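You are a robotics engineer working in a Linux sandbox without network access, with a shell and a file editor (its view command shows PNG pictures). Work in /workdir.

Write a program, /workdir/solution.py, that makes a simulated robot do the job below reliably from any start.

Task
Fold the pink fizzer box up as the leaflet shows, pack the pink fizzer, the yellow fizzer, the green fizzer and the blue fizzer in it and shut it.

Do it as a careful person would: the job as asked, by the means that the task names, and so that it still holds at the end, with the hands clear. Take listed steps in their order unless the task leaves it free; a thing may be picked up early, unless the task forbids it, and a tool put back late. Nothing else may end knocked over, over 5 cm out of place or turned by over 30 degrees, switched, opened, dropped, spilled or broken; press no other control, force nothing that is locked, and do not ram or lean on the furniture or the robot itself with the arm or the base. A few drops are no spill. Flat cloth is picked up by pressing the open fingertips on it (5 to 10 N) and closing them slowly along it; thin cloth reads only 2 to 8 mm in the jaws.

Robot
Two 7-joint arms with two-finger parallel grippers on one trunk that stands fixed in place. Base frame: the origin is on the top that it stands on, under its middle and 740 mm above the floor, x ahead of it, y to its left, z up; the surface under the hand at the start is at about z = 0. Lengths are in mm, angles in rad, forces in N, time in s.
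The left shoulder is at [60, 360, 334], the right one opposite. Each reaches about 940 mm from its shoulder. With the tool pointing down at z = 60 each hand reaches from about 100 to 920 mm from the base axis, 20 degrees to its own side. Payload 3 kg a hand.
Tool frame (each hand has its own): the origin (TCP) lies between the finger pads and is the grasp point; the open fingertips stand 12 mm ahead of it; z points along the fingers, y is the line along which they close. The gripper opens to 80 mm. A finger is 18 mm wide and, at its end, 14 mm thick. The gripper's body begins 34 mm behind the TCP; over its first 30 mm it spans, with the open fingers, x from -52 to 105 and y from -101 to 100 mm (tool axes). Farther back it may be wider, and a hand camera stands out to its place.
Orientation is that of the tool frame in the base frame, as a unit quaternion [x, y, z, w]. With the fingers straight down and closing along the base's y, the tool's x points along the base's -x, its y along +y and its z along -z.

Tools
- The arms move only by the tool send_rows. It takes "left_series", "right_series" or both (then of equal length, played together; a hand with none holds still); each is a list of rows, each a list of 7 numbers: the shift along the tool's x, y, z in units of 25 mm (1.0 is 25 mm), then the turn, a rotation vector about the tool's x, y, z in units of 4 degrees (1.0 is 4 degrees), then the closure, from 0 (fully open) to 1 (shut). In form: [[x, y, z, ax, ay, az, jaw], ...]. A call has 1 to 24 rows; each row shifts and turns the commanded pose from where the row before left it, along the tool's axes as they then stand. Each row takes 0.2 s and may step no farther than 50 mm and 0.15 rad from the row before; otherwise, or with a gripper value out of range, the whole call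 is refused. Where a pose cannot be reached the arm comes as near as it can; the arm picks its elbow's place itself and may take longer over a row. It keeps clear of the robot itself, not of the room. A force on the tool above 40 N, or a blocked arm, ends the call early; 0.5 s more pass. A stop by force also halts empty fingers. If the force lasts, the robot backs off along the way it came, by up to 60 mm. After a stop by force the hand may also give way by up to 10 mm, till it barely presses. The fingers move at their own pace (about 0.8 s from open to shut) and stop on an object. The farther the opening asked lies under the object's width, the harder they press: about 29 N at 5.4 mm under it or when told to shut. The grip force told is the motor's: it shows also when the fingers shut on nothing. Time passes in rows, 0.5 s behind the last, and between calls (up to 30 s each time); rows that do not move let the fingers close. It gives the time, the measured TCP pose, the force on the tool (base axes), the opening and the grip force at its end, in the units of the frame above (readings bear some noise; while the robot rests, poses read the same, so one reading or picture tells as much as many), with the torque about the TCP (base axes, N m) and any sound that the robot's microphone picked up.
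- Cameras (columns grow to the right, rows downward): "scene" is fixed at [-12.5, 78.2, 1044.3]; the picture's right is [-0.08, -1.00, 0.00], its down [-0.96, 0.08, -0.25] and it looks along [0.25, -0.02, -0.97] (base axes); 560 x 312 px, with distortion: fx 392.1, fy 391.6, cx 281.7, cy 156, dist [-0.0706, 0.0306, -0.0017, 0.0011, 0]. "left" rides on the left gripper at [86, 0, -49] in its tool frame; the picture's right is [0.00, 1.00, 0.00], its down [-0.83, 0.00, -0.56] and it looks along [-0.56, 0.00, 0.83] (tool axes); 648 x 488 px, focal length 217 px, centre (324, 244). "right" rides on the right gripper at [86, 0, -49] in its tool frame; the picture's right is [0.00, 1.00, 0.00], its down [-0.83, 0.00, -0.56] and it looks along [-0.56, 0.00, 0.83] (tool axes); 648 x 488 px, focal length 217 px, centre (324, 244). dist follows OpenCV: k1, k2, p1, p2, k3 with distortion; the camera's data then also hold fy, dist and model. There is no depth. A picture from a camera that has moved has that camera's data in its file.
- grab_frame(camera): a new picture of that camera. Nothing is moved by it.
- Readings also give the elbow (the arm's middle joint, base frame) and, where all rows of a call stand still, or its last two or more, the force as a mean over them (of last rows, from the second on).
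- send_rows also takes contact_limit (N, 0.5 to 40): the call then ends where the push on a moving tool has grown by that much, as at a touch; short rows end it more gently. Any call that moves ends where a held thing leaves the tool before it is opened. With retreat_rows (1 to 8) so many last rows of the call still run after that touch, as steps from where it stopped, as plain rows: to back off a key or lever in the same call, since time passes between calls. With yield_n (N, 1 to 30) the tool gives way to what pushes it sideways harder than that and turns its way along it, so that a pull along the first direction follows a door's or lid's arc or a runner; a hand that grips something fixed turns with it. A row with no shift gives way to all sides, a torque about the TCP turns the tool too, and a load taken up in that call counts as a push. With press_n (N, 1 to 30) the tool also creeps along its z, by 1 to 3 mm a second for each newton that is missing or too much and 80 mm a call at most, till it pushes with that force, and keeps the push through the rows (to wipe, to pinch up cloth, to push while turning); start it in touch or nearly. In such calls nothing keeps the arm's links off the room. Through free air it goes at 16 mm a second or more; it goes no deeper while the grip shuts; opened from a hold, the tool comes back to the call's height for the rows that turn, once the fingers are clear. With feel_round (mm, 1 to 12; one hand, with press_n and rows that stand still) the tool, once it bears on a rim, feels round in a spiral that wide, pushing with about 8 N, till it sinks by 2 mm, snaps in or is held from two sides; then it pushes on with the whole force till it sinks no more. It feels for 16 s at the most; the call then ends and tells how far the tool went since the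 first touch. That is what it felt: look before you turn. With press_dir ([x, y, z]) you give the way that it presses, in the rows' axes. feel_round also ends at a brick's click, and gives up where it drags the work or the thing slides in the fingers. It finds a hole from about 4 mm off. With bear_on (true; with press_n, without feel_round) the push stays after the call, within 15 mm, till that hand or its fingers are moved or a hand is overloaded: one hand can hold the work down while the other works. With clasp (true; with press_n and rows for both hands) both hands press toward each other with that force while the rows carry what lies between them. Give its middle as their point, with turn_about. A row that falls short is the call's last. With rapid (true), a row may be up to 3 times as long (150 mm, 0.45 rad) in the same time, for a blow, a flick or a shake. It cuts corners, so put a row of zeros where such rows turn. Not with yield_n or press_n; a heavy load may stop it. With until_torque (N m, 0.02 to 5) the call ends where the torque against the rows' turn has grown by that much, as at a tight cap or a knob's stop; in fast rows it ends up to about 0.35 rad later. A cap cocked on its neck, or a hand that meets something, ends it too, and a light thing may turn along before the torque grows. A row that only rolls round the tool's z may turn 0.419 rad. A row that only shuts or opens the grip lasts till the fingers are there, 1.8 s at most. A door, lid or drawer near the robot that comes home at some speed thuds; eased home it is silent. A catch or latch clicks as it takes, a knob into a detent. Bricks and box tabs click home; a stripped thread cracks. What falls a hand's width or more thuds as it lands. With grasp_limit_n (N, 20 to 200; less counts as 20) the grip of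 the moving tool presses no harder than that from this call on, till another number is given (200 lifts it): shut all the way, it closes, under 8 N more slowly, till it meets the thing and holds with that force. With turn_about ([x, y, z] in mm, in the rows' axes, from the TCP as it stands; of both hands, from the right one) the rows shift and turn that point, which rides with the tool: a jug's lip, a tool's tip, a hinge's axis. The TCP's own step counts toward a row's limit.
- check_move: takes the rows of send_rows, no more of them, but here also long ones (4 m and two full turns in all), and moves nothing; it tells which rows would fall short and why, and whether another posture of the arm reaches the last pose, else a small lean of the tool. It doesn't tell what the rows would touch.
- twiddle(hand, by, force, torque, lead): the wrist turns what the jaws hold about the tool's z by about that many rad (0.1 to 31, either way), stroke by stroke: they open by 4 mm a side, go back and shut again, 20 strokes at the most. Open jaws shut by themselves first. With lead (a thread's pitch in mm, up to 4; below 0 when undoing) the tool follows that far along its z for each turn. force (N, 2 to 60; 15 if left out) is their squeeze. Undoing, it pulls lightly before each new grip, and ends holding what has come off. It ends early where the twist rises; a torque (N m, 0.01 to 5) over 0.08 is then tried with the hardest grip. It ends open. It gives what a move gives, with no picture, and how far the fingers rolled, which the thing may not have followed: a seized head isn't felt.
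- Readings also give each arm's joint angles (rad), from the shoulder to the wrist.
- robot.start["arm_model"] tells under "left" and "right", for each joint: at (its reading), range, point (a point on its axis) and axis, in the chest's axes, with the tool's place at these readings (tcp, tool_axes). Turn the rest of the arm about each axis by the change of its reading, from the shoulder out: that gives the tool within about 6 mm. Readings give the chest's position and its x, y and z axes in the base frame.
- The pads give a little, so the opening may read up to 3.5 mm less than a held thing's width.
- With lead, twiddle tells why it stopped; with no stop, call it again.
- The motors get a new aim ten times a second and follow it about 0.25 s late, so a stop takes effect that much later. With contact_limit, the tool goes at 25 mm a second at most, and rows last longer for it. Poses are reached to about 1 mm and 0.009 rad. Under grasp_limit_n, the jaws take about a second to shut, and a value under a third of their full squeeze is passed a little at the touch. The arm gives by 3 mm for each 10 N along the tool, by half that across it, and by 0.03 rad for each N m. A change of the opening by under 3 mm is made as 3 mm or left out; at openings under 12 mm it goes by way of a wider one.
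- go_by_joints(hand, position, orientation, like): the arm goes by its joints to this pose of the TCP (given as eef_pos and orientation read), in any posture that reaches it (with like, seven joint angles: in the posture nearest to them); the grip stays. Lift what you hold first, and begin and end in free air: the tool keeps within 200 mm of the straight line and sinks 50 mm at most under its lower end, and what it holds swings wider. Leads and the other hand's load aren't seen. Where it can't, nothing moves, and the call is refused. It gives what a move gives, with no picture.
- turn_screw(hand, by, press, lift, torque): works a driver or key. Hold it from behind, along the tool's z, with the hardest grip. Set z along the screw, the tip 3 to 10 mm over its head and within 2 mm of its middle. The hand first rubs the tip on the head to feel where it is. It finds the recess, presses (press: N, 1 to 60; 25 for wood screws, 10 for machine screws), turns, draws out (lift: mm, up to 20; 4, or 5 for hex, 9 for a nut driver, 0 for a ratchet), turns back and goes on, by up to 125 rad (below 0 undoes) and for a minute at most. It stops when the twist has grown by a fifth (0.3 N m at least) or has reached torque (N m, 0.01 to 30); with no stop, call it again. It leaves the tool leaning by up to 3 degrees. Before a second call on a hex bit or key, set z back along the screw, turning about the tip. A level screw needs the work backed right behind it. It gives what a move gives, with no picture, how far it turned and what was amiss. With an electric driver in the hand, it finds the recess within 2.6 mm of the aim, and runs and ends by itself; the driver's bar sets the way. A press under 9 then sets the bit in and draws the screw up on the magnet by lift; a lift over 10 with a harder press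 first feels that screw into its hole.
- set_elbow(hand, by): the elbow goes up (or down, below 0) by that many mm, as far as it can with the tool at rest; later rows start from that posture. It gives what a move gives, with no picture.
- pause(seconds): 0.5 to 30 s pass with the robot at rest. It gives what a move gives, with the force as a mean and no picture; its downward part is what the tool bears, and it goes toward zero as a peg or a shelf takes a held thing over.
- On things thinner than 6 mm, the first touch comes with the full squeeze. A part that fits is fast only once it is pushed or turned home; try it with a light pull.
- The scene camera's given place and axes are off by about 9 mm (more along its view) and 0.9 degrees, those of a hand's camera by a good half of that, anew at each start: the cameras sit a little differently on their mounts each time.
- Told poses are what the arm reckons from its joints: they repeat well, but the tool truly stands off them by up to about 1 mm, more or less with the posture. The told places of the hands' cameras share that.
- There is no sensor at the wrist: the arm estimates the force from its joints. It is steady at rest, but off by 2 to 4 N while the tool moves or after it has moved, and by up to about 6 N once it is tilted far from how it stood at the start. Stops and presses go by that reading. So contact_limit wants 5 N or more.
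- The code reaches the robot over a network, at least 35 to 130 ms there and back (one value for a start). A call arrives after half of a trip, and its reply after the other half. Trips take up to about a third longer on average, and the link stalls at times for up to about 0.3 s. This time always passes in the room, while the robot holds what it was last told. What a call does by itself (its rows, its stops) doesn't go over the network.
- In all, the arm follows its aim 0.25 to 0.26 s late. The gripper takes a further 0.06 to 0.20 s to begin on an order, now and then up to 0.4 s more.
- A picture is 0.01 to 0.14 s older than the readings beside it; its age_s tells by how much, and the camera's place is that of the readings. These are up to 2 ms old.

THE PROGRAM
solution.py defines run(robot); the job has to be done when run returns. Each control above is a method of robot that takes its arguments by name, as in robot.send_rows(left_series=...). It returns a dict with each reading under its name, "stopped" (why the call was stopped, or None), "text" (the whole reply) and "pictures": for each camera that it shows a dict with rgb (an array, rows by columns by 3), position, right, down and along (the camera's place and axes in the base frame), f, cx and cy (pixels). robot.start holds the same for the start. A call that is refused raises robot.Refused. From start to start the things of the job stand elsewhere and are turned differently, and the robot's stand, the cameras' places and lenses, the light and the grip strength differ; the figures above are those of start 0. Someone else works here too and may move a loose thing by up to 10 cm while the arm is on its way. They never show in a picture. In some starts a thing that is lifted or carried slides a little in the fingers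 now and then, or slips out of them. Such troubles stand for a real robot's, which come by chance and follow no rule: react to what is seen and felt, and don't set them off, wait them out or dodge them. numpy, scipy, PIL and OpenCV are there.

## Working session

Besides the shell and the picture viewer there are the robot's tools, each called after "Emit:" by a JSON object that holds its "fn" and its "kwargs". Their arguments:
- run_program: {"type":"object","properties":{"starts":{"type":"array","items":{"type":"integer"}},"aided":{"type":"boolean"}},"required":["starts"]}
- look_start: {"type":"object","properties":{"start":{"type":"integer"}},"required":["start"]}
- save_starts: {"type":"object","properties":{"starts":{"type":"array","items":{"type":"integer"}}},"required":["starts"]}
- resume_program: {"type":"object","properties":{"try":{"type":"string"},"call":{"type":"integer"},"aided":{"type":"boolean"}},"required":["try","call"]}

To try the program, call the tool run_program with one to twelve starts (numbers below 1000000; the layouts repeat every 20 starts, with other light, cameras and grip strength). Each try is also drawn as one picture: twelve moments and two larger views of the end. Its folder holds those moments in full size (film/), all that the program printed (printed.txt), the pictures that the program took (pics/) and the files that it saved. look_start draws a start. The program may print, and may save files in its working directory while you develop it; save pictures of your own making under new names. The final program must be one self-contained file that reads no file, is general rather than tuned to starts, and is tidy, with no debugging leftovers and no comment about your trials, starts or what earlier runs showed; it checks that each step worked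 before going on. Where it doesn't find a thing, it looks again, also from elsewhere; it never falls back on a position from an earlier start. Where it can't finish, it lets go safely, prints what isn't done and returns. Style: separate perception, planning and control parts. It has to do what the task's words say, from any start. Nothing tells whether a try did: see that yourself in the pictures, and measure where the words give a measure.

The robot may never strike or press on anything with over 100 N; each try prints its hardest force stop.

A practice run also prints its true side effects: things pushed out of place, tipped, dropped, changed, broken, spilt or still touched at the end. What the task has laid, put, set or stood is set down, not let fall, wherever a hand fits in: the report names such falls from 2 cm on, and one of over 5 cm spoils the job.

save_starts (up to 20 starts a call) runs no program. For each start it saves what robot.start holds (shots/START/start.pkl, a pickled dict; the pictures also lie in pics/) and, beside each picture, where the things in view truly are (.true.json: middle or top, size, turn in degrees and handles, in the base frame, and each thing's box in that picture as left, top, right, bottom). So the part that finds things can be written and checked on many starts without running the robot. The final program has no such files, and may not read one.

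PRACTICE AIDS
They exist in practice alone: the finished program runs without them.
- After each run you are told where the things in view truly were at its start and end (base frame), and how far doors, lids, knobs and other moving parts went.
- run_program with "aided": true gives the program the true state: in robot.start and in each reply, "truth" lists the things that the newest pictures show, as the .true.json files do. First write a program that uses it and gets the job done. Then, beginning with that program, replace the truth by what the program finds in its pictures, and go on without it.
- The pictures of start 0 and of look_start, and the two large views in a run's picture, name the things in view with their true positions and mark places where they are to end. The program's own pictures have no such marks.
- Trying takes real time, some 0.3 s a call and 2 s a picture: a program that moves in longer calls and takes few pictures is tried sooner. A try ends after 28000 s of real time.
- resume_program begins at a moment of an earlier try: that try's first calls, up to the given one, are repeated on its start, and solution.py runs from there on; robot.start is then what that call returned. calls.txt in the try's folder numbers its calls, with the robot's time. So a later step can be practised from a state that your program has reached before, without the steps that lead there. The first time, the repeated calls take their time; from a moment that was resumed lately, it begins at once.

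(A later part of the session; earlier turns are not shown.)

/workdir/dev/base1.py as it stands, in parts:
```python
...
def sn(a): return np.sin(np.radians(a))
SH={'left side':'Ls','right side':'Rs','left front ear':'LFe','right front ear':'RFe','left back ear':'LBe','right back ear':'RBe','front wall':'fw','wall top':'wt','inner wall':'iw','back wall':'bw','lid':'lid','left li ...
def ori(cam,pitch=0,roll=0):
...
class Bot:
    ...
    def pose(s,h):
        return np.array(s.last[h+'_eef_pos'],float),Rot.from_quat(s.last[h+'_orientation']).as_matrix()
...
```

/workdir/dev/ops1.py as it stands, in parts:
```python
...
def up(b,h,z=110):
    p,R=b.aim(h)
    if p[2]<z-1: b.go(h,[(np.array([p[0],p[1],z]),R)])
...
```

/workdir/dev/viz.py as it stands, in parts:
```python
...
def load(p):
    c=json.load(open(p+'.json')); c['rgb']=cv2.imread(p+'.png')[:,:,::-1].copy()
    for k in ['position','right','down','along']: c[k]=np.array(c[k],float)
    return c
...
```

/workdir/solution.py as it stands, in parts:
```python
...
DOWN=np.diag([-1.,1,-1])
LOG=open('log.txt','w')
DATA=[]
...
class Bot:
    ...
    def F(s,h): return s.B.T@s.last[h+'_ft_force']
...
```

View /workdir/w/a.png

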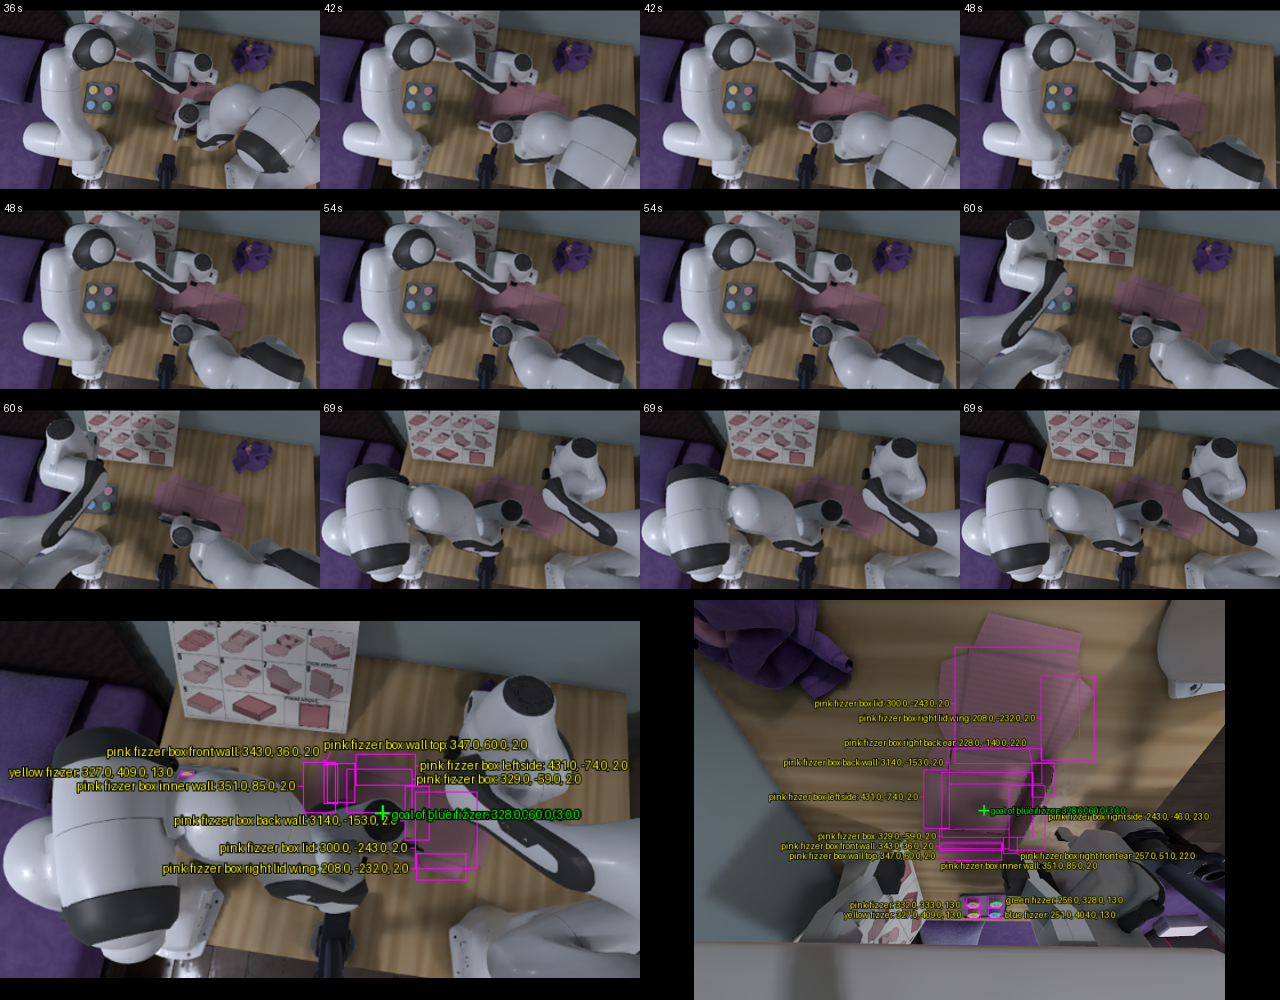

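```bash
cd /workdir; python3 dev/lay.py | cut -c1-150 | head -20
```

```text
0 | er tray [267, 258] 170 | leaflet [563, 171] -86 | zer box [265, -109] 48
1 | leaflet [572, 153] -87 | zer box [313, -117] 25
2 | er tray [287, 360] 44 | leaflet [592, 205] -92 | zer box [314, -41] -126
3 | er tray [299, 243] 63 | leaflet [591, 219] -86 | zer box [323, -66] -164
4 | er tray [295, 246] -144 | leaflet [571, 227] -84 | zer box [332, -112] 158
5 | leaflet [570, 179] -92 | zer box [275, -85] -117
6 | er tray [269, 284] 141 | leaflet [547, 188] -81 | zer box [234, -74] 157
7 | er tray [369, 315] -83 | leaflet [572, 154] -90 | zer box [337, -164] 172
8 | er tray [331, 249] -116 | leaflet [579, 228] -88 | zer box [352, -74] -167
9 | er tray [296, 318] -2 | leaflet [534, 269] -84 | zer box [286, -79] 140
10 | er tray [354, 242] -67 | leaflet [604, 176] -90 | zer box [318, -70] -134
11 | er tray [383, 348] 49 | leaflet [623, 221] -90 | zer box [262, 1] -154
12 | er tray [319, 298] 137 | leaflet [560, 285] -86 | zer box [292, -33] 167
13 | er tray [292, 368] 94 | leaflet [599, 249] -88 | zer box [327, -59] 171
14 | er tray [288, 270] 165 | leaflet [573, 259] -95 | zer box [400, -108] 119
15 | zer box [282, 145] -114
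16 | leaflet [604, 203] -90 | zer box [298, -110] 172
17 | er tray [360, 288] -180 | leaflet [575, 168] -92 | zer box [325, -126] 110
18 | er tray [286, 279] -51 | leaflet [550, 192] -83 | zer box [308, -162] -124
19 | er tray [339, 335] -151 | leaflet [572, 251] -89 | zer box [261, 39] 178
```

View /workdir/w/a.png

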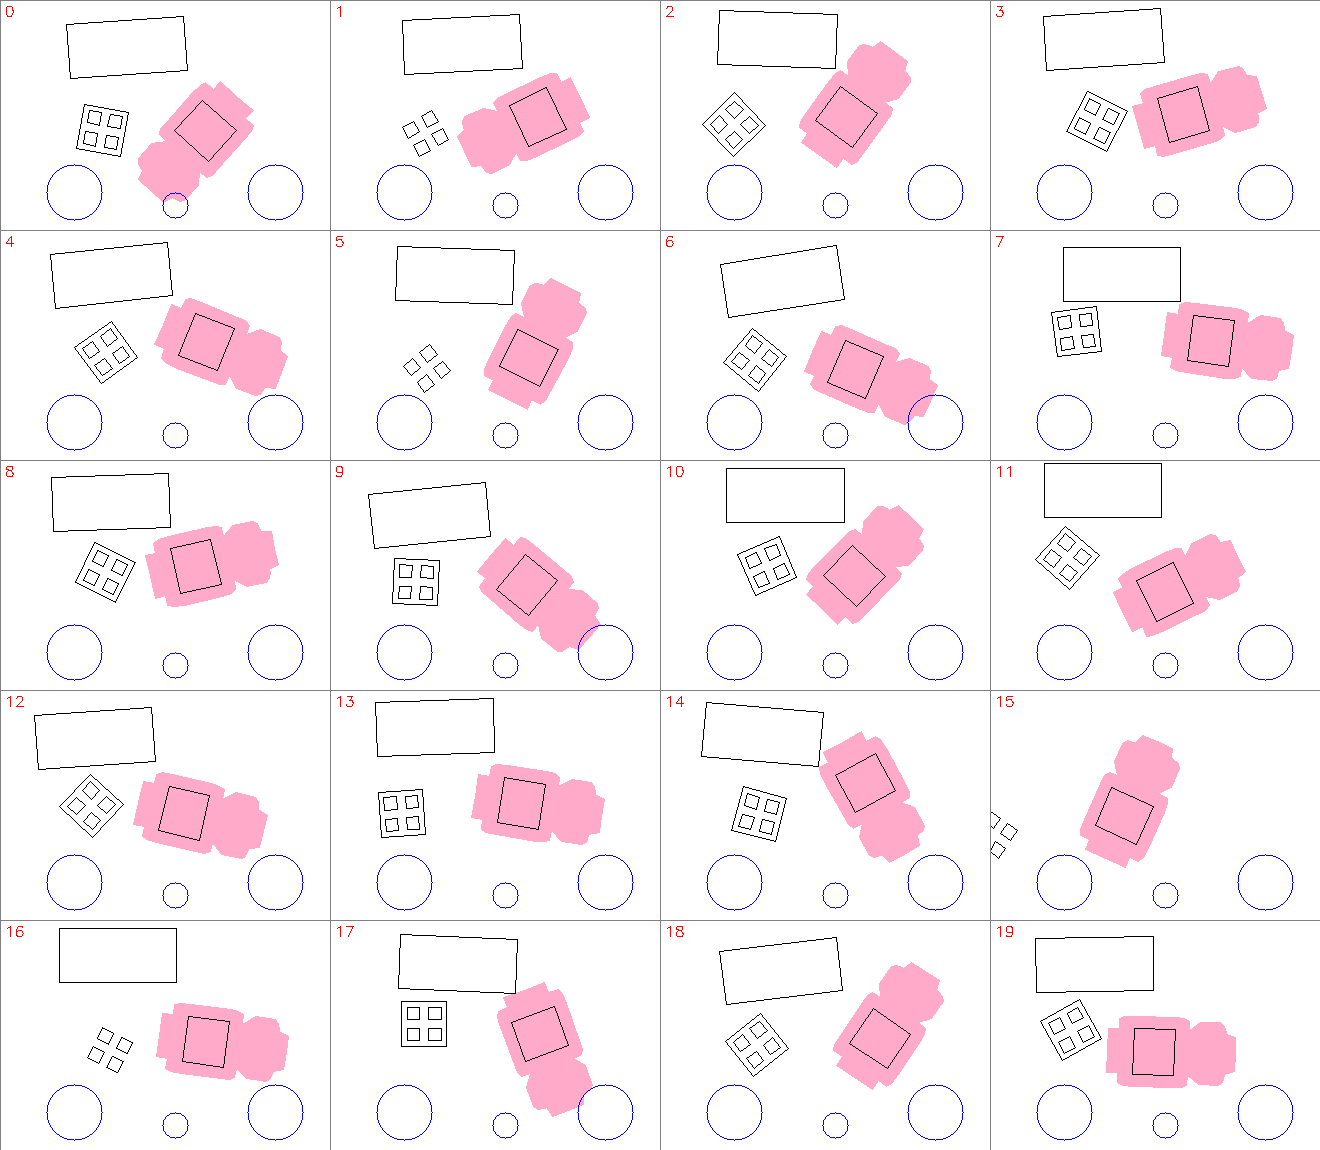

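```bash
cd /workdir; python3 - <<'E'
import pickle,numpy as np
np.set_printoptions(precision=2,suppress=True,linewidth=200)
for s in range(20):
    d=pickle.load(open(f'shots/{s}/start.pkl','rb'))
    print(s,np.int32(d['left_eef_pos']),np.int32(d['right_eef_pos']),d['left_orientation'],d['chest position'],np.int32(d['pictures']['scene']['position']))
for h in('left','right'): print(h,np.array(d['arm_model'][h]['range']).T if isinstance(d['arm_model'][h],dict) else d['arm_model'][h], d['arm_model'][h]['point'][0])
print({k:type(v) for k,v in d['pictures']['scene'].items()})
E
cat runs/044_start13/log.txt | cut -c1-200 | head -30; tail -22 runs/044_start13/solution.py
```

```text
0 [475 474 324] [518  44 339] [0.0, 1.0, 0.0, 0.0] [-0.0, 0.1, 333.9] [ -12   78 1044]
1 [457 471 321] [483  37 239] [0.0, 1.0, 0.0, 0.0] [0.0, 0.1, 334.2] [  18   18 1067]
2 [371 447 265] [556  62 297] [-0.001, 1.0, 0.001, 0.001] [0.1, 0.0, 334.1] [175 930 392]
3 [392 491 272] [544 -17 270] [0.0, 1.0, -0.001, 0.0] [-0.0, -0.2, 334.1] [  43  176 1037]
4 [399 391 235] [513  21 297] [-0.001, 1.0, 0.0, -0.001] [0.0, 0.0, 333.9] [-75 138 984]
5 [457 437 314] [481  61 237] [0.001, 1.0, 0.0, 0.001] [-0.0, 0.0, 333.8] [  26   18 1021]
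6 [335 478 273] [557  48 299] [-0.001, 1.0, 0.0, -0.002] [0.1, 0.1, 334.0] [  25   -1 1086]
7 [479 469 295] [556 -61 320] [0.0, 1.0, 0.0, 0.0] [0.0, 0.0, 334.0] [  12   91 1063]
8 [343 408 315] [522  38 259] [-0.001, 1.0, 0.0, 0.0] [-0.1, 0.1, 334.0] [  23   95 1005]
9 [391 410 251] [613  59 305] [0.0, 1.0, 0.0, 0.0] [0.1, 0.1, 334.0] [ -22  -94 1041]
10 [477 345 329] [514 -69 337] [0.0, 1.0, 0.0, 0.0] [0.2, -0.0, 333.9] [ 46 547 756]
11 [389 547 275] [553  83 325] [0.0, 1.0, 0.0, 0.001] [0.2, -0.0, 333.9] [ -13  263 1008]
12 [436 518 337] [593  48 305] [0.0, 1.0, 0.0, 0.0] [-0.1, 0.2, 334.0] [ 35 781 724]
13 [437 537 267] [550  72 241] [0.0, 1.0, 0.0, 0.0] [-0.1, 0.0, 334.1] [  51   49 1069]
14 [485 465 261] [628 -38 276] [0.0, 1.0, 0.0, 0.001] [0.1, 0.0, 334.2] [ 39 785 653]
15 [ 68 780 310] [479  74 260] [0.0, 1.0, 0.0, 0.0] [-0.0, 0.1, 333.9] [  55 -229  880]
16 [475 459 343] [576 -14 320] [0.0, 1.0, 0.0, 0.0] [-0.2, 0.1, 334.0] [ -5 761 700]
17 [441 488 343] [629  20 309] [0.0, 1.0, 0.0, 0.0] [-0.1, -0.1, 334.0] [-36 682 822]
18 [498 447 298] [513 -17 339] [0.0, 1.0, 0.0, 0.0] [-0.1, 0.1, 334.1] [-63 851 425]
19 [361 466 249] [548 111 284] [0.0, 1.0, 0.001, 0.0] [0.3, -0.0, 334.0] [ -85 -306  824]
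left [[-2.86 -1.73 -2.86  0.1  -2.86 -0.58 -3.65]
 [ 2.86  1.73  2.86  3.04  2.86  3.12  2.08]] [60.0, 360.0, 0.0]
right [[-2.86 -1.73 -2.86  0.1  -2.86 -0.58 -3.65]
 [ 2.86  1.73  2.86  3.04  2.86  3.12  2.08]] [60.0, -360.0, 0.0]
{'position': <class 'numpy.ndarray'>, 'right': <class 'numpy.ndarray'>, 'down': <class 'numpy.ndarray'>, 'along': <class 'numpy.ndarray'>, 'f': <class 'float'>, 'cx': <class 'float'>, 'cy': <class 'float'>, 'fy': <class 'float'>, 'dist': <class 'numpy.ndarray'>, 'model': <class 'str'>, 'age_s': <class 'float'>, 'rgb': <class 'numpy.ndarray'>}
   q 1.21 0.12 -0.02 2.63 -0.08 0.38 1.10 | 0.48 -0.47 -0.02 2.77 -0.01 0.84 -1.10 gap 75 L5[-88.   0. -36.] R4[ 0. 80.  0.]
    b.go(h,[(way[0][0]+Z*45,R,0)],step=25); b.go(h,way[:1],step=15); b.go(h,way[1:],soft=True); b.st('ear',h)
    b.go(h,way[-1:-10:-2]+[(way[-9][0]+Z*45,R)],step=15); b.st('  free',h)
def run(robot):
    b=Bot(robot); b.look('right'); b.frame()
    up(b,'left',130); park(b,'left'); joint_to(b,'right',np.array([380,-200,250.]),ori(-90),natural('right',np.array([380,-200,250.]),ori(-90)))
    s,h,g,side,n=-1,'right','left',1,'Ls'; az=180; o=(-81.5,0); b.look('right'); b.frame()
    H=hpose((108,0),0,2,0); jhover(b,g,H,80); jq(b)
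    side=-1; jhover(b,h,epose(o,az,side,80,2,50,0),80); jq(b)
    stand(b,g,H,5)
    b.go(h,[epose(o,az,side,80,2,52,15)],step=20); b.go(h,[epose(o,az,side,80,2,x,1) for x in(52,28)]+[epose(o,az,side,80,2,36,8)],step=3,soft=True); b.st('shoved',h,both=1); b.frame()
    crack2(b,h,side,o,az,43.5); b.frame()
    a=ang(b,n)
    if a<8: return
    P=sweep(o,az,43.5,'out'); hover(b,h,P(a),60,60); jq(b); push(b,h,P,az,a,130,marks=(45,90,110)); jq(b)
    up(b,h); up(b,g); b.frame()
    park(b,'left'); b.look('right'); b.frame()
    H=hpose((0,105),90,0); jhover(b,'right',H,80); stand(b,'right',H,16)
    jhover(b,'left',hpose((0,-110),-90,10),0); jq(b)
    for sx in(1,-1): ear(b,'left',sx,-1,-90)
    up(b,'right',80); H=hpose((0,-135),-90,0); hover(b,'left',H,80,80); stand(b,'left',H,16); b.frame()
    for sx in(1,-1): ear(b,'right',sx,1,90,lean=0)
    b.look('right'); jq(b)
```

```bash
mkdir -p /workdir/src; cd /workdir
cat > src/10_geometry.py <<'E'
"""Fold the pink fizzer box, pack the four fizzers in it and shut it.

Lengths are in mm, forces in N and angles in degrees; only joint angles are in rad.
The parts of this file: geometry, perception, planning, control, the steps and the job.
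"""
import heapq
import itertools
from dataclasses import dataclass, field, replace

import cv2
import numpy as np
from scipy import ndimage
from scipy.optimize import least_squares
from scipy.spatial import cKDTree
from scipy.spatial.transform import Rotation

# ======================================================================================
# Geometry: poses, the robot's arms and the box's blank
# ======================================================================================

HANDS = ("left", "right")
OTHER = {"left": "right", "right": "left"}
OWN_SIDE = {"left": 1, "right": -1}
UP = np.array([0.0, 0.0, 1.0])
TIP = 12.0          # how far the fingertips stand ahead of the TCP
FINGER = 14.0       # a fingertip's thickness
WIDE = 80.0         # the gripper's full opening


def cosd(angle):
    return np.cos(np.radians(angle))


def sind(angle):
    return np.sin(np.radians(angle))


def wrap(angle):
    return (angle + 180) % 360 - 180


def heading(azimuth):
    return np.array([cosd(azimuth), sind(azimuth), 0.0])


def turn(axis, angle):
    return cv2.Rodrigues(np.radians(angle) * np.asarray(axis, float))[0]


class Pose:
    """A frame. As an aim for a hand it may also name the gripper's opening."""

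    def __init__(self, p=(0, 0, 0), R=np.eye(3), width=None):
        self.p, self.R, self.width = np.array(p, float), R, width

    def __matmul__(self, other):
        return Pose(self.apply(other.p), self.R @ other.R, other.width)

    def apply(self, points):
        return np.asarray(points, float) @ self.R.T + self.p

    def inverse(self):
        return Pose(-self.R.T @ self.p, self.R.T)

    def moved(self, x=0.0, y=0.0, z=0.0):
        return Pose(self.p + (x, y, z), self.R, self.width)

    def raised_to(self, z):
        return self.moved(z=max(0.0, z - self.p[2]))

    def opened(self, width):
        return Pose(self.p, self.R, width)


def on_table(x, y, yaw):
    return Pose((x, y, 0), turn(UP, yaw))


def tool_at(point, camera=0.0, pitch=0.0, roll=0.0, width=None, touch=(0, 0, TIP)):
    """The pose that puts the tool's point `touch` at `point`, fingers down.

    The camera stands toward the azimuth `camera`; the hand leans toward its camera by
    `pitch` and toward the tool's +y by `roll`.
    """
    R = (turn(UP, camera - 180) @ turn((0, 1, 0), -pitch) @ turn((1, 0, 0), -roll)
         @ np.diag([-1.0, 1.0, -1.0]))
    return Pose(np.asarray(point, float) - R @ touch, R, width)


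def _beads(link, start, end, radius, count):
    return [(link, centre, radius) for centre in np.linspace(start, end, count)]


class Arm:
    """Kinematics of one arm, and its shape as a string of spheres."""

    UPPER, FORE, ELBOW, WRIST, REACH = 316.0, 384.0, 82.5, 88.0, 207.0
    OFFSETS = np.array([(0, 0, 0), (0, 0, 0), (0, 0, UPPER), (ELBOW, 0, 0),
                        (-ELBOW, 0, FORE), (0, 0, 0), (-WRIST, 0, REACH)])
    LINKS = (_beads(2, (0, 0, -190), (0, 0, -80), 60, 3)
             + _beads(3, (0, -55, 0), (0, 55, 0), 60, 3)
             + _beads(4, (0, 0, -300), (0, 0, -220), 60, 3)
             + _beads(4, (0, 40, -180), (0, 40, -180), 48, 1)
             + _beads(4, (0, 75, -130), (0, 85, -60), 34, 3)
             + _beads(4, (0, 50, 0), (0, 80, 0), 52, 2)
             + _beads(5, (0, 0, 0), (-40, 0, 0), 50, 2)
             + _beads(5, (-88, 0, -36), (-88, 0, 64), 46, 4))
    HAND = (_beads(6, (0, -62, -122), (0, -62, -122), 28, 1)
            + _beads(6, (0, -72, -60), (0, 72, -60), 31, 7)
            + _beads(6, (0, -78, -80), (0, 78, -80), 26, 7)
            + _beads(6, (-38, 0, -52), (-38, 0, -72), 22, 2)
            + _beads(6, (93, 0, -60), (93, 0, -60), 22, 1)
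            + _beads(6, (45, 0, -82), (70, 0, -72), 10, 3)
            + _beads(6, (0, -47, -10), (0, 47, -10), 14, 2))
    RADII = np.array([radius for _, _, radius in LINKS + HAND])

    def __init__(self, hand, start):
        model = start["arm_model"][hand]
        self.shoulder = np.add(start["chest position"], model["point"][0])
        self.limits = np.array(model["range"], float)
        self.mirror = -OWN_SIDE[hand]
        self.signs = np.array([self.mirror, 1] * 3 + [self.mirror], float)

    def margin(self, postures):
        """How far each posture stays from the nearest joint limit."""
        return np.minimum(postures - self.limits[:, 0], self.limits[:, 1] - postures).min(-1)

    def spheres(self, postures):
        """The centres of the arm's spheres for each posture."""
        q = np.asarray(postures, float) * self.signs
        origin, R, frames = self.shoulder, np.eye(3), []
        for i, offset in enumerate(self.OFFSETS):
            origin = origin + R @ offset
            spin = np.outer(q[..., i], (0, 1, 0) if i % 2 else UP)
            R = R @ Rotation.from_rotvec(spin).as_matrix().reshape(*q.shape[:-1], 3, 3)
            frames.append((origin, R))
        return np.stack([frames[i][0] + frames[i][1] @ (centre * (1, self.mirror, 1))
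                         for i, centre, _ in self.LINKS + self.HAND], -2)

    def postures(self, pose, samples=120):
        """All postures that reach a pose, sampled along the last joint's range."""
        q7 = np.linspace(*self.limits[6], samples) * self.signs[6]
        tool = pose.R[:, 2]
        aside = np.outer(np.cos(q7), pose.R[:, 0]) - np.outer(np.sin(q7), pose.R[:, 1])
        axis6 = np.cross(tool, aside)
        wrist = pose.p - self.REACH * tool + self.WRIST * aside - self.shoulder
        span = np.linalg.norm(wrist, axis=1)
        ray = wrist / span[:, None]
        upper, fore = np.hypot(self.ELBOW, (self.UPPER, self.FORE))
        kinks = np.arctan2(self.ELBOW, (self.UPPER, self.FORE))

        def between(a, b, axis):
            return np.arctan2((np.cross(a, b) * axis).sum(1), (a * b).sum(1))

        found = []
        with np.errstate(invalid="ignore"):
            q4 = kinks.sum() + np.arccos((span**2 - upper**2 - fore**2) / (2 * upper * fore))
            bend = q4 - np.arctan2(self.ELBOW + fore * np.sin(q4 - kinks[1]),
                                   self.UPPER + fore * np.cos(q4 - kinks[1]))
            along, across = ray @ tool, -(ray * aside).sum(1)
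            for wrist_sign, shoulder_sign in itertools.product((1, -1), repeat=2):
                q6 = np.arctan2(across, along) + wrist_sign * np.arccos(
                    np.cos(bend) / np.hypot(along, across))
                q6 = (q6 + 1.5) % (2 * np.pi) - 1.5
                axis5 = np.outer(np.cos(q6), tool) - np.sin(q6)[:, None] * aside
                axis4 = np.cross(ray, axis5) / np.sin(bend)[:, None]
                axis3 = (np.cos(q4)[:, None] * axis5
                         - np.sin(q4)[:, None] * np.cross(axis4, axis5))
                q2 = shoulder_sign * np.arccos(axis3[:, 2])
                q1 = np.arctan2(shoulder_sign * axis3[:, 1], shoulder_sign * axis3[:, 0])
                axis2 = np.c_[-np.sin(q1), np.cos(q1), 0 * q1]
                found.append(np.c_[q1, q2, between(axis2, axis4, axis3), q4,
                                   between(axis4, axis6, axis5), q6, q7] * self.signs)
            found = np.vstack(found)
            return found[self.margin(found) > 0]

    def nearest(self, pose, like):
        """For each posture in `like`, the nearest one that reaches the pose, or None."""
        found = self.postures(pose, 200)
        if not len(found):
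            return None
        return found[((np.asarray(like)[..., None, :] - found) ** 2).sum(-1).argmin(-1)]


CARD = 3.0          # the card's thickness


@dataclass(frozen=True)
class Panel:
    """A panel of the flat blank: x runs across it, y from the base toward the lid."""

    parent: str
    crease: tuple       # a point of the crease that joins it to its parent
    azimuth: float      # the way in which it reaches out from that crease
    outline: np.ndarray

    @property
    def frame(self):
        """On the table under the crease, with x along the flat panel."""
        return on_table(*self.crease, self.azimuth)

    @property
    def length(self):
        return ((self.outline - self.crease) @ heading(self.azimuth)[:2]).max()


def _blank():
    def across(half):
        return np.array(half + [(-x, y) for x, y in half[::-1]], float)

    panels = {
        "base": Panel("", (0, 0), 0, across([(81.5, -74), (81.5, 74)])),
        "front wall": Panel("base", (0, -74), -90, across([(82, -117), (82, -74)])),
        "wall top": Panel("front wall", (0, -117), -90, across([(79, -124), (79, -117)])),
        "inner wall": Panel("wall top", (0, -124), -90, across([(78, -167), (78, -124)])),
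        "back wall": Panel("base", (0, 74), 90, across([(82, 74), (82, 117)])),
        "lid": Panel("back wall", (0, 117), 90, across([(78, 117), (78, 255)])),
        "lid flap": Panel("lid", (0, 255), 90, across([(71, 255), (60, 290)])),
    }
    for word, sign in (("right", 1), ("left", -1)):
        side, outward = f"{word} side", 90 - 90 * sign
        for name, parent, crease, azimuth, outline in (
            ("side", "base", (81.5, 0), outward,
             [(81.5, -71), (125, -71), (125, 71), (81.5, 71)]),
            ("front ear", side, (103, -70.7), -90,
             [(84, -128), (114, -128), (123, -109), (123, -70.7), (84, -70.7)]),
            ("back ear", side, (103, 70.7), 90,
             [(84, 70.7), (123, 70.7), (123, 102), (114, 121), (84, 121)]),
            ("lid wing", "lid", (78, 198), outward,
             [(78, 122), (80, 122), (112, 162), (112, 235), (100, 249), (78, 249)]),
        ):
            panels[f"{word} {name}"] = Panel(parent, (sign * crease[0], crease[1]), azimuth,
                                             (np.array(outline, float) * (sign, 1))[::sign])
    return panels


BLANK = _blank()
CREASES = tuple(name for name, panel in BLANK.items() if panel.parent)


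@dataclass(frozen=True)
class Box:
    """Where the box's base lies, and how far each crease is folded."""

    x: float
    y: float
    yaw: float
    folds: dict = field(default_factory=lambda: dict.fromkeys(CREASES, 0.0))

    @property
    def frame(self):
        return on_table(self.x, self.y, self.yaw)

    def folded(self, folds):
        return replace(self, folds={**self.folds, **folds})

    def placements(self):
        """For each panel, the map from the flat blank to the base frame."""
        placed = {"base": self.frame}
        for name in CREASES:
            panel = BLANK[name]
            pivot = np.array([*panel.crease, CARD / 2])
            R = turn(heading(panel.azimuth - 90), self.folds[name])
            placed[name] = placed[panel.parent] @ Pose(pivot - R @ pivot, R)
        return placed


E
python3 - <<'E'
import json,glob,numpy as np
acc={}
for f in glob.glob('/workdir/shots/*/pics/*.true.json'):
    T={t['name']:t for t in json.load(open(f))['things']}
    if 'pink fizzer box' not in T: continue
    b=T['pink fizzer box']; a=np.radians(b['yaw']); R=np.array([[np.cos(a),np.sin(a)],[-np.sin(a),np.cos(a)]])
    for n,t in T.items():
        if 'pivot' in t: acc.setdefault(n,[]).append(np.r_[R@(np.array(t['pivot'][:2])-b['centre'][:2]),R@(np.array(t['centre'][:2])-b['centre'][:2])])
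for n in sorted(acc): print(n,len(acc[n]),np.mean(acc[n],0).round(1))
E
```

```text
pink fizzer box back wall 36 [ 0.  74.1  0.  95.8]
pink fizzer box front wall 48 [ -0.  -74.2   0.1 -95.9]
pink fizzer box inner wall 39 [   0.3 -123.9    0.2 -145.4]
pink fizzer box left back ear 42 [-103.6   70.7 -102.7   95.2]
pink fizzer box left front ear 51 [-103.7  -70.7 -102.9  -97.8]
pink fizzer box left lid wing 27 [-76.6 186.7 -92.6 189.2]
pink fizzer box left side 51 [-8.140e+01  1.000e-01 -1.031e+02  2.000e-01]
pink fizzer box lid 18 [  0.2 117.2   0.2 186.1]
pink fizzer box lid flap 18 [1.000e-01 2.550e+02 4.000e-01 2.724e+02]
pink fizzer box right back ear 9 [103.4  70.7 103.   95.3]
pink fizzer box right front ear 24 [104.  -70.5 103.1 -98. ]
pink fizzer box right lid wing 12 [ 77.1 186.2  93.  189.1]
pink fizzer box right side 15 [ 8.180e+01  2.000e-01  1.035e+02 -1.000e-01]
pink fizzer box wall top 42 [   0.4 -117.1    0.2 -120.8]
```

```bash
cd /workdir
sed -i 's/across(\[(78, 117), (78, 255)\])/across([(77, 117), (77, 255)])/; s/("lid wing", "lid", (78, 198)/("lid wing", "lid", (77, 198)/; s/\[(78, 122), (80, 122), (112, 162), (112, 235), (100, 249), (78, 249)\]/[(77, 122), (80, 122), (112, 162), (112, 235), (100, 249), (77, 249)]/' src/10_geometry.py
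cat > src/30_planning.py <<'E'
# ======================================================================================
# Planning: which hand does what and in which posture, and where the box should lie
# ======================================================================================

TRAVEL_HEIGHT = 250.0
HALF_TURN = Pose(R=np.diag([-1.0, -1.0, 1.0]))
WATCH = {"left": tool_at((350, 130, TRAVEL_HEIGHT), 90, -15),
         "right": tool_at((400, -220, TRAVEL_HEIGHT), -90, -15)}
ASIDE = {hand: tool_at((330, 330 * side, 400), 90 * side) for hand, side in OWN_SIDE.items()}


class Trouble(Exception):
    """A step could not be planned or did not go as planned."""


def flipped(pose, flip):
    """The same fingers with the camera on their other side."""
    return (pose @ HALF_TURN).opened(pose.width) if flip else pose


@dataclass
class Role:
    """One hand's part in a step: its key poses, in a frame that is fixed to the box."""

    frame: Pose
    keys: list
    flips: tuple = (False, True)
    hands: tuple = HANDS


@dataclass
class Course:
    """A way to play a role: the postures that can pass through all of its poses."""

    hand: str
    flip: bool
    entry: Pose
    postures: np.ndarray    # at the entry
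    spheres: np.ndarray     # by pose, posture and sphere
    merit: np.ndarray

    def only(self, index):
        return replace(self, postures=self.postures[index], spheres=self.spheres[:, index],
                       merit=self.merit[index])


def arm_gaps(first, second):
    """The least gap between two arms for each pair of their sphere sets."""
    a, b = first.reshape(-1, 3), second.reshape(-1, 3)
    squares = (a * a).sum(1)[:, None] + (b * b).sum(1) - 2 * a @ b.T
    count, links = len(Arm.RADII), len(Arm.LINKS)
    allowance = Arm.RADII[:, None] + Arm.RADII
    allowance[links:, links:] -= 15     # the spheres overstate the hands
    gaps = np.sqrt(np.abs(squares)).reshape(-1, count, len(b) // count, count)
    gaps = (gaps - allowance[:, None]).min(1).min(-1)
    return gaps.reshape(*first.shape[:-2], *second.shape[:-2])


class Planner:
    ARM_GAP, ROOM_GAP = 10.0, 8.0

    def __init__(self, start):
        self.arms = {hand: Arm(hand, start) for hand in HANDS}
        self.set_obstacles(np.zeros((0, 3)))

    def set_obstacles(self, points):
        """Takes the surface points of all that must not be touched; adds the trunk."""
        trunk = [(45 if z < 60 else 30) * heading(azimuth) + z * UP
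                 for azimuth in range(0, 360, 30) for z in range(0, 700, 20)]
        self.obstacles = cKDTree(np.vstack([points, trunk]))

    def clearance(self, spheres):
        distance = self.obstacles.query(spheres, distance_upper_bound=120)[0]
        return (distance - Arm.RADII).min(-1)

    def course(self, hand, flip, keys):
        """The postures in which a hand can go through these poses, or None."""
        arm = self.arms[hand]
        entry = keys[0]
        if entry.p[2] < TRAVEL_HEIGHT:
            entry = entry.raised_to(TRAVEL_HEIGHT).moved(y=25 * OWN_SIDE[hand])
        poses = [flipped(pose, flip) for pose in [entry] + keys]
        q = arm.postures(poses[0], 90)
        q = q[(abs(q[:, 0] - 0.8) < 1.7) & (abs(q[:, 2]) < 1.3) & (abs(q[:, 4]) < 1.75)
              & (arm.margin(q) > 0.25)]
        track = [q[::1 + len(q) // 14]]
        for pose in poses[1:]:
            q = arm.nearest(pose, track[-1]) if len(q) else None
            if q is None:
                return None
            track.append(q)
        track = np.array(track)
        spheres = arm.spheres(track)
        margin, room = arm.margin(track).min(0), self.clearance(spheres).min(0)
        good = ((margin > 0.1) & (room > self.ROOM_GAP)
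                & (abs(np.diff(track, axis=0)).max((0, 2)) < 1.3)
                & (spheres[:, :, :len(Arm.LINKS), 2].min((0, 2)) > 130))
        if not good.any():
            return None
        merit = (80 * np.minimum(margin, 0.4) + 0.5 * np.minimum(room, 30)
                 - 4 * abs(track[..., [2, 4]]).max(0).sum(1))
        return Course(hand, flip, poses[0], track[0], spheres, merit).only(good)

    def cast(self, frame, roles):
        """Gives each of two roles a hand and a posture. Returns their courses, or None."""
        options = []
        for role in roles:
            keys = [frame @ role.frame @ key for key in role.keys]
            courses = [self.course(hand, flip, keys) for hand in role.hands for flip in role.flips]
            options.append([course for course in courses if course])
        best, cast = -np.inf, None
        for a, b in itertools.product(*options):
            if a.hand != b.hand:
                gaps = np.minimum(arm_gaps(a.spheres[0], b.spheres[0]),
                                  arm_gaps(a.spheres[1:], b.spheres[1:]).min((0, 2)))
                merit = np.minimum(gaps, 55) + a.merit[:, None] + b.merit
                merit[gaps < self.ARM_GAP] = -np.inf
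                i, j = np.unravel_index(merit.argmax(), merit.shape)
                if merit[i, j] > best:
                    best, cast = merit[i, j], (a.only(i), b.only(j))
        return cast

    def easy_posture(self, hand, pose):
        """The posture for a pose in free air with the elbow upright."""
        q = self.arms[hand].postures(pose, 300)
        q = q[(abs(q[:, 0] - 0.8) < 1.9) & (self.arms[hand].margin(q) > 0.22)]
        if not len(q):
            raise Trouble("a pose is out of reach")
        return q[np.argmin(abs(q[:, 2]) + 0.3 * abs(q[:, 4]))]

    def route(self, now, goals):
        """Orders the joint moves to `goals` (hand: pose and posture), stepping aside if need be."""
        direct = [(hand, *goal) for hand, goal in goals.items()]
        aside = [(hand, ASIDE[hand], self.easy_posture(hand, ASIDE[hand])) for hand in goals]
        best, best_moves = -np.inf, None
        for count in range(len(aside) + 1):
            for first, then in itertools.product(itertools.permutations(aside, count),
                                                 itertools.permutations(direct)):
                state, least = dict(now), np.inf
                for hand, _, posture in first + then:
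                    swept = self.arms[hand].spheres(np.linspace(state[hand], posture, 16)[1:])
                    still = self.arms[OTHER[hand]].spheres(state[OTHER[hand]])
                    least = min(least, arm_gaps(swept, still).min(), self.clearance(swept).min())
                    state[hand] = posture
                if least > 5:
                    return first + then
                if least > best:
                    best, best_moves = least, first + then
        if best < -5:
            raise Trouble("no clear way for the arms")
        return best_moves


E
cat > src/40_control.py <<'E'
# ======================================================================================
# Control: the two hands, driven by poses
# ======================================================================================

STIFFNESS = 2.6     # N for each mm by which a hand is aimed into what it touches


class Halted(Trouble):
    """A move ended early."""


class Drive:
    """Turns poses in the base frame into the robot's calls and keeps its readings."""

    def __init__(self, robot):
        self.robot, self.reading, self.heard = robot, robot.start, ""
        self.aims = {hand: self.pose(hand) for hand in HANDS}

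    def pose(self, hand):
        return Pose(self.reading[f"{hand}_eef_pos"],
                    Rotation.from_quat(self.reading[f"{hand}_orientation"]).as_matrix(),
                    self.reading[f"{hand}_width"])

    def postures(self):
        return {hand: np.array(self.reading[f"{hand}_joint angles"]) for hand in HANDS}

    def picture(self, camera):
        return self.robot.grab_frame(camera=camera)["pictures"][camera]

    def move(self, paths, step=40.0, **options):
        """Takes each hand through its poses, `step` mm a row; the hands keep in step."""
        rows = {hand: [] for hand in paths}
        for goals in zip(*paths.values()):
            legs = []
            for hand, goal in zip(paths, goals):
                aim = self.aims[hand]
                self.aims[hand] = goal.opened(aim.width if goal.width is None else goal.width)
                legs.append((hand, aim.R.T @ (goal.p - aim.p),
                             Rotation.from_matrix(aim.R.T @ goal.R).as_rotvec()))
            count = int(np.ceil(max(max(np.linalg.norm(shift) / step,
                                        np.linalg.norm(spin) / 0.13, 1)
                                    for _, shift, spin in legs)))
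            for hand, shift, spin in legs:
                closure = float(np.clip(1 - self.aims[hand].width / WIDE, 0, 1))
                for i in range(count):
                    ahead = Rotation.from_rotvec(-spin * i / count).apply(shift / count)
                    rows[hand].append([*(ahead / 25).tolist(),
                                       *(np.degrees(spin) / count / 4).tolist(), closure])
        for i in range(0, max(map(len, rows.values())), 24):
            self._call(self.robot.send_rows, **options,
                       **{f"{hand}_series": series[i:i + 24] for hand, series in rows.items()})

    def by_joints(self, hand, pose, posture):
        if abs(self.postures()[hand] - posture).max() > 0.02:
            self.aims[hand] = pose.opened(self.aims[hand].width)
            self._call(self.robot.go_by_joints, hand=hand, position=pose.p.tolist(),
                       orientation=Rotation.from_matrix(pose.R).as_quat().tolist(),
                       like=posture.tolist())

    def _call(self, control, **arguments):
        try:
            self.reading = control(**arguments)
            self.heard += self.reading["text"]
            reason = self.reading["stopped"]
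            if "out of reach" in self.reading["text"]:
                reason = "out of reach"
        except self.robot.Refused as refusal:
            reason = f"refused: {refusal}"
        if reason:
            for hand in HANDS:
                self.aims[hand] = self.pose(hand).opened(self.aims[hand].width)
            raise Halted(reason)


@dataclass(eq=False)
class Hand:
    """A hand as a step sees it: in the frame of its role, whichever side its camera is on."""

    drive: Drive
    name: str
    frame: Pose
    flip: bool = False

    def outward(self, pose):
        return flipped(self.frame @ pose, self.flip)

    def inward(self, pose):
        return flipped(self.frame.inverse() @ pose, self.flip)

    @property
    def aim(self):
        return self.inward(self.drive.aims[self.name])

    @property
    def pose(self):
        return self.inward(self.drive.pose(self.name))

    @property
    def force(self):
        return self.frame.R.T @ self.drive.reading[f"{self.name}_ft_force"]

    def go(self, *poses, **options):
        together({self: poses}, **options)

    def grip(self, width):
        self.go(self.aim.opened(width))

    def press(self, pose, force):
        """Comes down to a pose in touch and bears on it."""
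        self.go(pose.moved(z=14), step=25)
        self.go(pose.moved(z=-force / STIFFNESS), step=3)


def together(paths, **options):
    drive = next(iter(paths)).drive
    drive.move({hand.name: [hand.outward(pose) for pose in poses]
                for hand, poses in paths.items()}, **options)


E
cat > src/60_job.py <<'E'
# ======================================================================================
# The job
# ======================================================================================

class Job:
    def __init__(self, robot):
        self.drive = Drive(robot)
        self.planner = Planner(robot.start)
        self.eyes = Eyes(robot.start)
        self.box = None

    def travel(self, goals):
        for move in self.planner.route(self.drive.postures(), goals):
            self.drive.by_joints(*move)

    def rise(self):
        aims = self.drive.aims
        if min(aim.p[2] for aim in aims.values()) < TRAVEL_HEIGHT - 15:
            self.drive.move({hand: [aim.raised_to(TRAVEL_HEIGHT)] for hand, aim in aims.items()})

    def look(self):
        self.rise()
        self.travel({hand: (pose, self.planner.easy_posture(hand, pose))
                     for hand, pose in WATCH.items()})
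        self.box = self.eyes.look(self.drive)
        self.planner.set_obstacles(self.eyes.obstacles)

    def enter(self, roles):
        """Brings the hands over the first poses of their roles."""
        cast = self.planner.cast(self.box.frame, roles)
        if not cast:
            raise Trouble("the arms have no room for it")
        self.travel({course.hand: (course.entry, course.postures) for course in cast})
        hands = [Hand(self.drive, course.hand, self.box.frame @ role.frame, course.flip)
                 for course, role in zip(cast, roles)]
        together({hand: [role.keys[0].raised_to(90)] for hand, role in zip(hands, roles)})
        return hands


E
cat > dev/shim.py <<'E'
# ---------------------------------------------------------------- development only
import pickle, time, traceback
np.set_printoptions(precision=1,suppress=True,linewidth=200)
LOG=open('log.txt','w')
def log(*a): print(*a,file=LOG,flush=True)
SH={'left side':'Ls','right side':'Rs','left front ear':'LFe','right front ear':'RFe','left back ear':'LBe','right back ear':'RBe','front wall':'fw','wall top':'wt','inner wall':'iw','back wall':'bw','lid':'lid','left lid wing':'Lw','right lid wing':'Rw','lid flap':'fl'}
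TRUTH={}; LOOKS=[]; SHOWN={}
def note(r):
    for t in r.get('truth',[]): TRUTH[t['name']]=t
def true_box():
    t=TRUTH['pink fizzer box']
    return Box(*t['centre'][:2],t['yaw'],{n:TRUTH.get('pink fizzer box '+n,{}).get('now',0.) for n in CREASES})
def true_obstacles(T):
    P=[np.array([(700,y,z) for y in range(-700,700,25) for z in range(0,600,25)],float)]
    for n,t in T.items():
        if n.startswith('pink fizzer box') or 'size' not in t: continue
        a,b,h=t['size']; F=on_table(*t['centre'][:2],t['yaw']); h=t['foot_top_z'][1]
        X,Y=[v.ravel() for v in np.meshgrid(np.linspace(-a/2,a/2,int(a/15)+2),np.linspace(-b/2,b/2,41 if h>200 else int(b/15)+2))]
        P.append(F.apply(np.c_[X,Y,h*(1-abs(Y)/(b/2)) if h>200 else h+0*X]))
    return np.vstack(P)
def st(tag,*hands,pt=(0,0,12),full=False):
    b=true_box(); t=TRUTH['pink fizzer box']; now={SH[n]:round(v) for n,v in b.folds.items()}; now['box']='%d,%d,%d/%d/%d'%(*t['centre'],t['yaw'],t['tilt'])
    o=['%s=%s'%(k,v) for k,v in now.items() if SHOWN.get(k,0)!=v or full and v]; SHOWN.update(now)
    log(tag,*['%s%s w%.0f F%s'%(h.name[0],h.pose.apply(pt if h is hands[0] else (0,0,12)),h.pose.width,h.force.round().astype(int)) for h in hands],*o)
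_call=Drive._call
def call(s,control,**kw):
    try: _call(s,control,**kw)
    except Halted as e: log('   HALT',str(e)[:150]); raise
    finally:
        note(s.reading)
        for l in s.reading.get('text','').split('\n'):
            if not l.startswith(('left_','right_','chest','time_s','left joints','right joints','stops so')): log('   !',l[:90])
Drive._call=call
def picture(s,c):
    r=s.robot.grab_frame(camera=c); note(r); return r['pictures'][c]
Drive.picture=picture
class TrueEyes:
    def __init__(s,start): note(start)
    def look(s,drive):
        pics={c:{k:v for k,v in drive.picture(c).items() if k!='rgb'} for c in HANDS}
        LOOKS.append(dict(pics=pics,truth=dict(TRUTH),reading={k:v for k,v in drive.reading.items() if k not in('pictures','truth','text')})); pickle.dump(LOOKS,open('looks.pkl','wb'))
        s.obstacles=true_obstacles(TRUTH); st('look t=%.0f'%drive.reading['time_s'],full=True)
        return true_box()
if 'Eyes' not in globals(): Eyes=TrueEyes
def jq(job):
    q=job.drive.postures(); A=job.planner.arms; S={h:A[h].spheres(q[h]) for h in HANDS}
    log('   gap %.0f'%arm_gaps(*S.values()),*['%s m%.2f room %.0f'%(h[0],A[h].margin(q[h]),job.planner.clearance(S[h])) for h in HANDS])
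E
cat > dev/mk <<'E'
cat src/[1-6]*.py dev/shim.py dev/$1.py > solution.py; python3 -m py_compile solution.py
E
cat > dev/env.py <<'E'
import glob,sys,os,pickle
os.chdir('/workdir'); sys.path.insert(0,'dev')
exec(compile(''.join(open(f).read() for f in sorted(glob.glob('src/[1-6]*.py')))+open('dev/shim.py').read().replace("open('log.txt','w')","sys.stdout"),'solution.py','exec'))
from lay import layout
def start(s): return pickle.load(open(f'shots/{s}/start.pkl','rb'))
E
cat > dev/t.py <<'E'
from env import *
np.set_printoptions(precision=2)
d=start(13); P=Planner(d)
for h in HANDS:
    A=P.arms[h]; q=np.array(d[h+'_joint angles']); pose=Pose(d[h+'_eef_pos'],Rotation.from_quat(d[h+'_orientation']).as_matrix())
    print(q,A.nearest(pose,q),A.spheres(q)[-2:].mean(0),pose.p,A.spheres(q)[4],d[h+'_elbow'])
    for p in(WATCH[h],ASIDE[h]): q=P.easy_posture(h,p); print(q,A.margin(q))
E
python3 dev/t.py
```

```text
[-0.45 -0.31  0.01  2.58  0.01  0.87 -0.45] [-0.49 -0.31  0.05  2.58  0.02  0.87 -0.45] [437.31 538.57 277.91] [437.2 537.8 267.4] [ 45.18 351.72 660.25] [45.1, 352.1, 660.0]
[ 0.73 -0.34  0.02  2.6  -0.21  1.07 -0.7 ] 0.4388794301375918
[ 0.1  -0.94  0.01  2.64  0.    1.44 -1.47] 0.3937195085027061
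[ 0.65  0.41  0.08  1.75 -0.04  0.99  0.74] [ 0.62  0.41  0.12  1.75 -0.05  0.99  0.75] [549.52  72.27 250.81] [550.   72.8 241.4] [ 215.52 -233.25  591.74] [215.1, -232.9, 592.0]
[ 0.46 -0.38  0.03  2.65 -0.26  1.02 -0.93] 0.3885481000190225
[ 0.1  -0.94  0.01  2.64  0.    1.44 -1.47] 0.3937195085027061
```

```bash
cd /workdir
cat > src/50_steps.py <<'E'
# ======================================================================================
# The steps. Each tells whether it is done, gives the hands' roles and plays them.
# Poses are in the frame of a crease: x along the flat panel, z up.
# ======================================================================================

def pad_at(x, z, roll=3.0, width=WIDE):
    """The outer finger's pad at a point, facing the crease."""
    return tool_at((x, 0, z), 90, 0, roll, width, (0, width / 2, TIP))


def back_at(x, z, roll=0.0, width=WIDE):
    """The inner finger's back at a point, facing the crease."""
    return tool_at((x, 0, z), 90, 0, roll, width, (0, -width / 2 - FINGER, TIP))


def flanks_at(x, z, lean=20.0, width=60.0):
    """The flanks of both fingertips at a point, facing the crease."""
    return tool_at((x, 0, z), 0, lean, 0, width, (-9, 0, TIP - 2.5))


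def tips_on(x, y, camera=90.0, pitch=0.0):
    """Both open fingertips on the flat card."""
    return tool_at((x, y, CARD + 5.5 * abs(sind(pitch))), camera, pitch, 0, WIDE)


def lift_edge(hand, length, push, angle):
    """Presses a pad against a flat panel's edge and draws the edge up by friction."""
    bear = 5.0
    hand.go(pad_at(length + 10, 14), step=25)
    hand.go(pad_at(length + 6, 4), pad_at(length + 5, -1.5), step=3)
    level = hand.pose.apply((0, WIDE / 2, TIP))[2]
    x = length - 0.6 * push / STIFFNESS
    for _ in range(6):
        hand.go(pad_at(x, level - bear / STIFFNESS), step=1.5)
        st('  push', hand, pt=(0, 40, 12))  # DEV
        if hand.force[0] > push - 3:
            break
        x -= min(6.0, (push - hand.force[0]) / STIFFNESS)
        level -= 0.7 * (bear - hand.force[2]) / STIFFNESS
    hand.go(*[pad_at(x - length * (1 - cosd(a)), level + length * sind(a))
              for a in np.linspace(-1, angle, int(np.radians(angle) * length / 1.2))])
    st('  top', hand, pt=(0, 40, 12))  # DEV


class StartCrease:
    """Bends a flat panel up a little, while the other hand stops the opposite edge."""

    def __init__(self, name, opposite):
        self.name, self.opposite = name, opposite
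        self.title = f"starting the crease of the {name}"

    def done(self, box):
        return box.folds[self.name] > 13

    def roles(self, box):
        panel, opposite = BLANK[self.name], BLANK[self.opposite]
        fold = box.folds[self.opposite]
        edge = opposite.length * (cosd(fold) + 0.38 * sind(fold)) + 2
        return [Role(panel.frame, [pad_at(panel.length + 10, 14), pad_at(panel.length - 20, 25)]),
                Role(opposite.frame, [back_at(edge + 6, 14, -1), back_at(edge, 0, -1)])]

    def play(self, box, worker, stop):
        length = BLANK[self.name].length
        above, place = self.roles(box)[1].keys
        stop.go(above, step=25)
        stop.go(place.moved(z=4), place.moved(z=-1.5), step=3)
        lift_edge(worker, length, 26, 52)
        st('  stop', stop)  # DEV
        worker.go(pad_at(length + 3, 0.35 * length), pad_at(length + 10, 0.35 * length), step=5)
        stop.go(above, step=8)


class FoldPair:
    """Folds two opposite panels far over, one against the other, so that they stay up."""

    def __init__(self, kind):
        self.names = [f"{word} {kind}" for word in HANDS]
        self.title = f"folding the {kind}s up"

    def done(self, box):
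        return all(box.folds[name] > 60 for name in self.names)

    def roles(self, box):
        length = BLANK[self.names[0]].length
        keys = [flanks_at(length + 10, 26), flanks_at(length + 8, 10), flanks_at(6.5, 12),
                flanks_at(2.5, 0.6 * length), flanks_at(-0.575 * length, 0.585 * length)]
        return [Role(BLANK[name].frame, keys) for name in self.names]

    def play(self, box, *hands):
        above, *stroke = self.roles(box)[0].keys
        together({hand: [above] for hand in hands}, step=25)
        for key in stroke:  # DEV
            together({hand: [key] for hand in hands}, step=3.5); st('  fold', *hands, pt=(-9, 0, 9.5))  # DEV
        together({hand: [stroke[-2].moved(x=16)] for hand in hands}, step=5)


E
cat > dev/f1.py <<'E'
def do(job,step,n=2):
    for i in range(n):
        if step.done(job.box): return
        log('==',step.title); t=time.time()
        try:
            hands=job.enter(step.roles(job.box)); log('   cast',[(h.name,h.flip) for h in hands]); jq(job)
            step.play(job.box,*hands)
        except Trouble as e: log('   TROUBLE',e)
        jq(job); job.look()
def run(robot):
    job=Job(robot); job.planner.set_obstacles(true_obstacles(TRUTH))
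    job.look()
    for s in[StartCrease('right side','left side'),StartCrease('left side','right side'),FoldPair('side')]: do(job,s)
E
sh dev/mk f1
```

```text
(no output)
```

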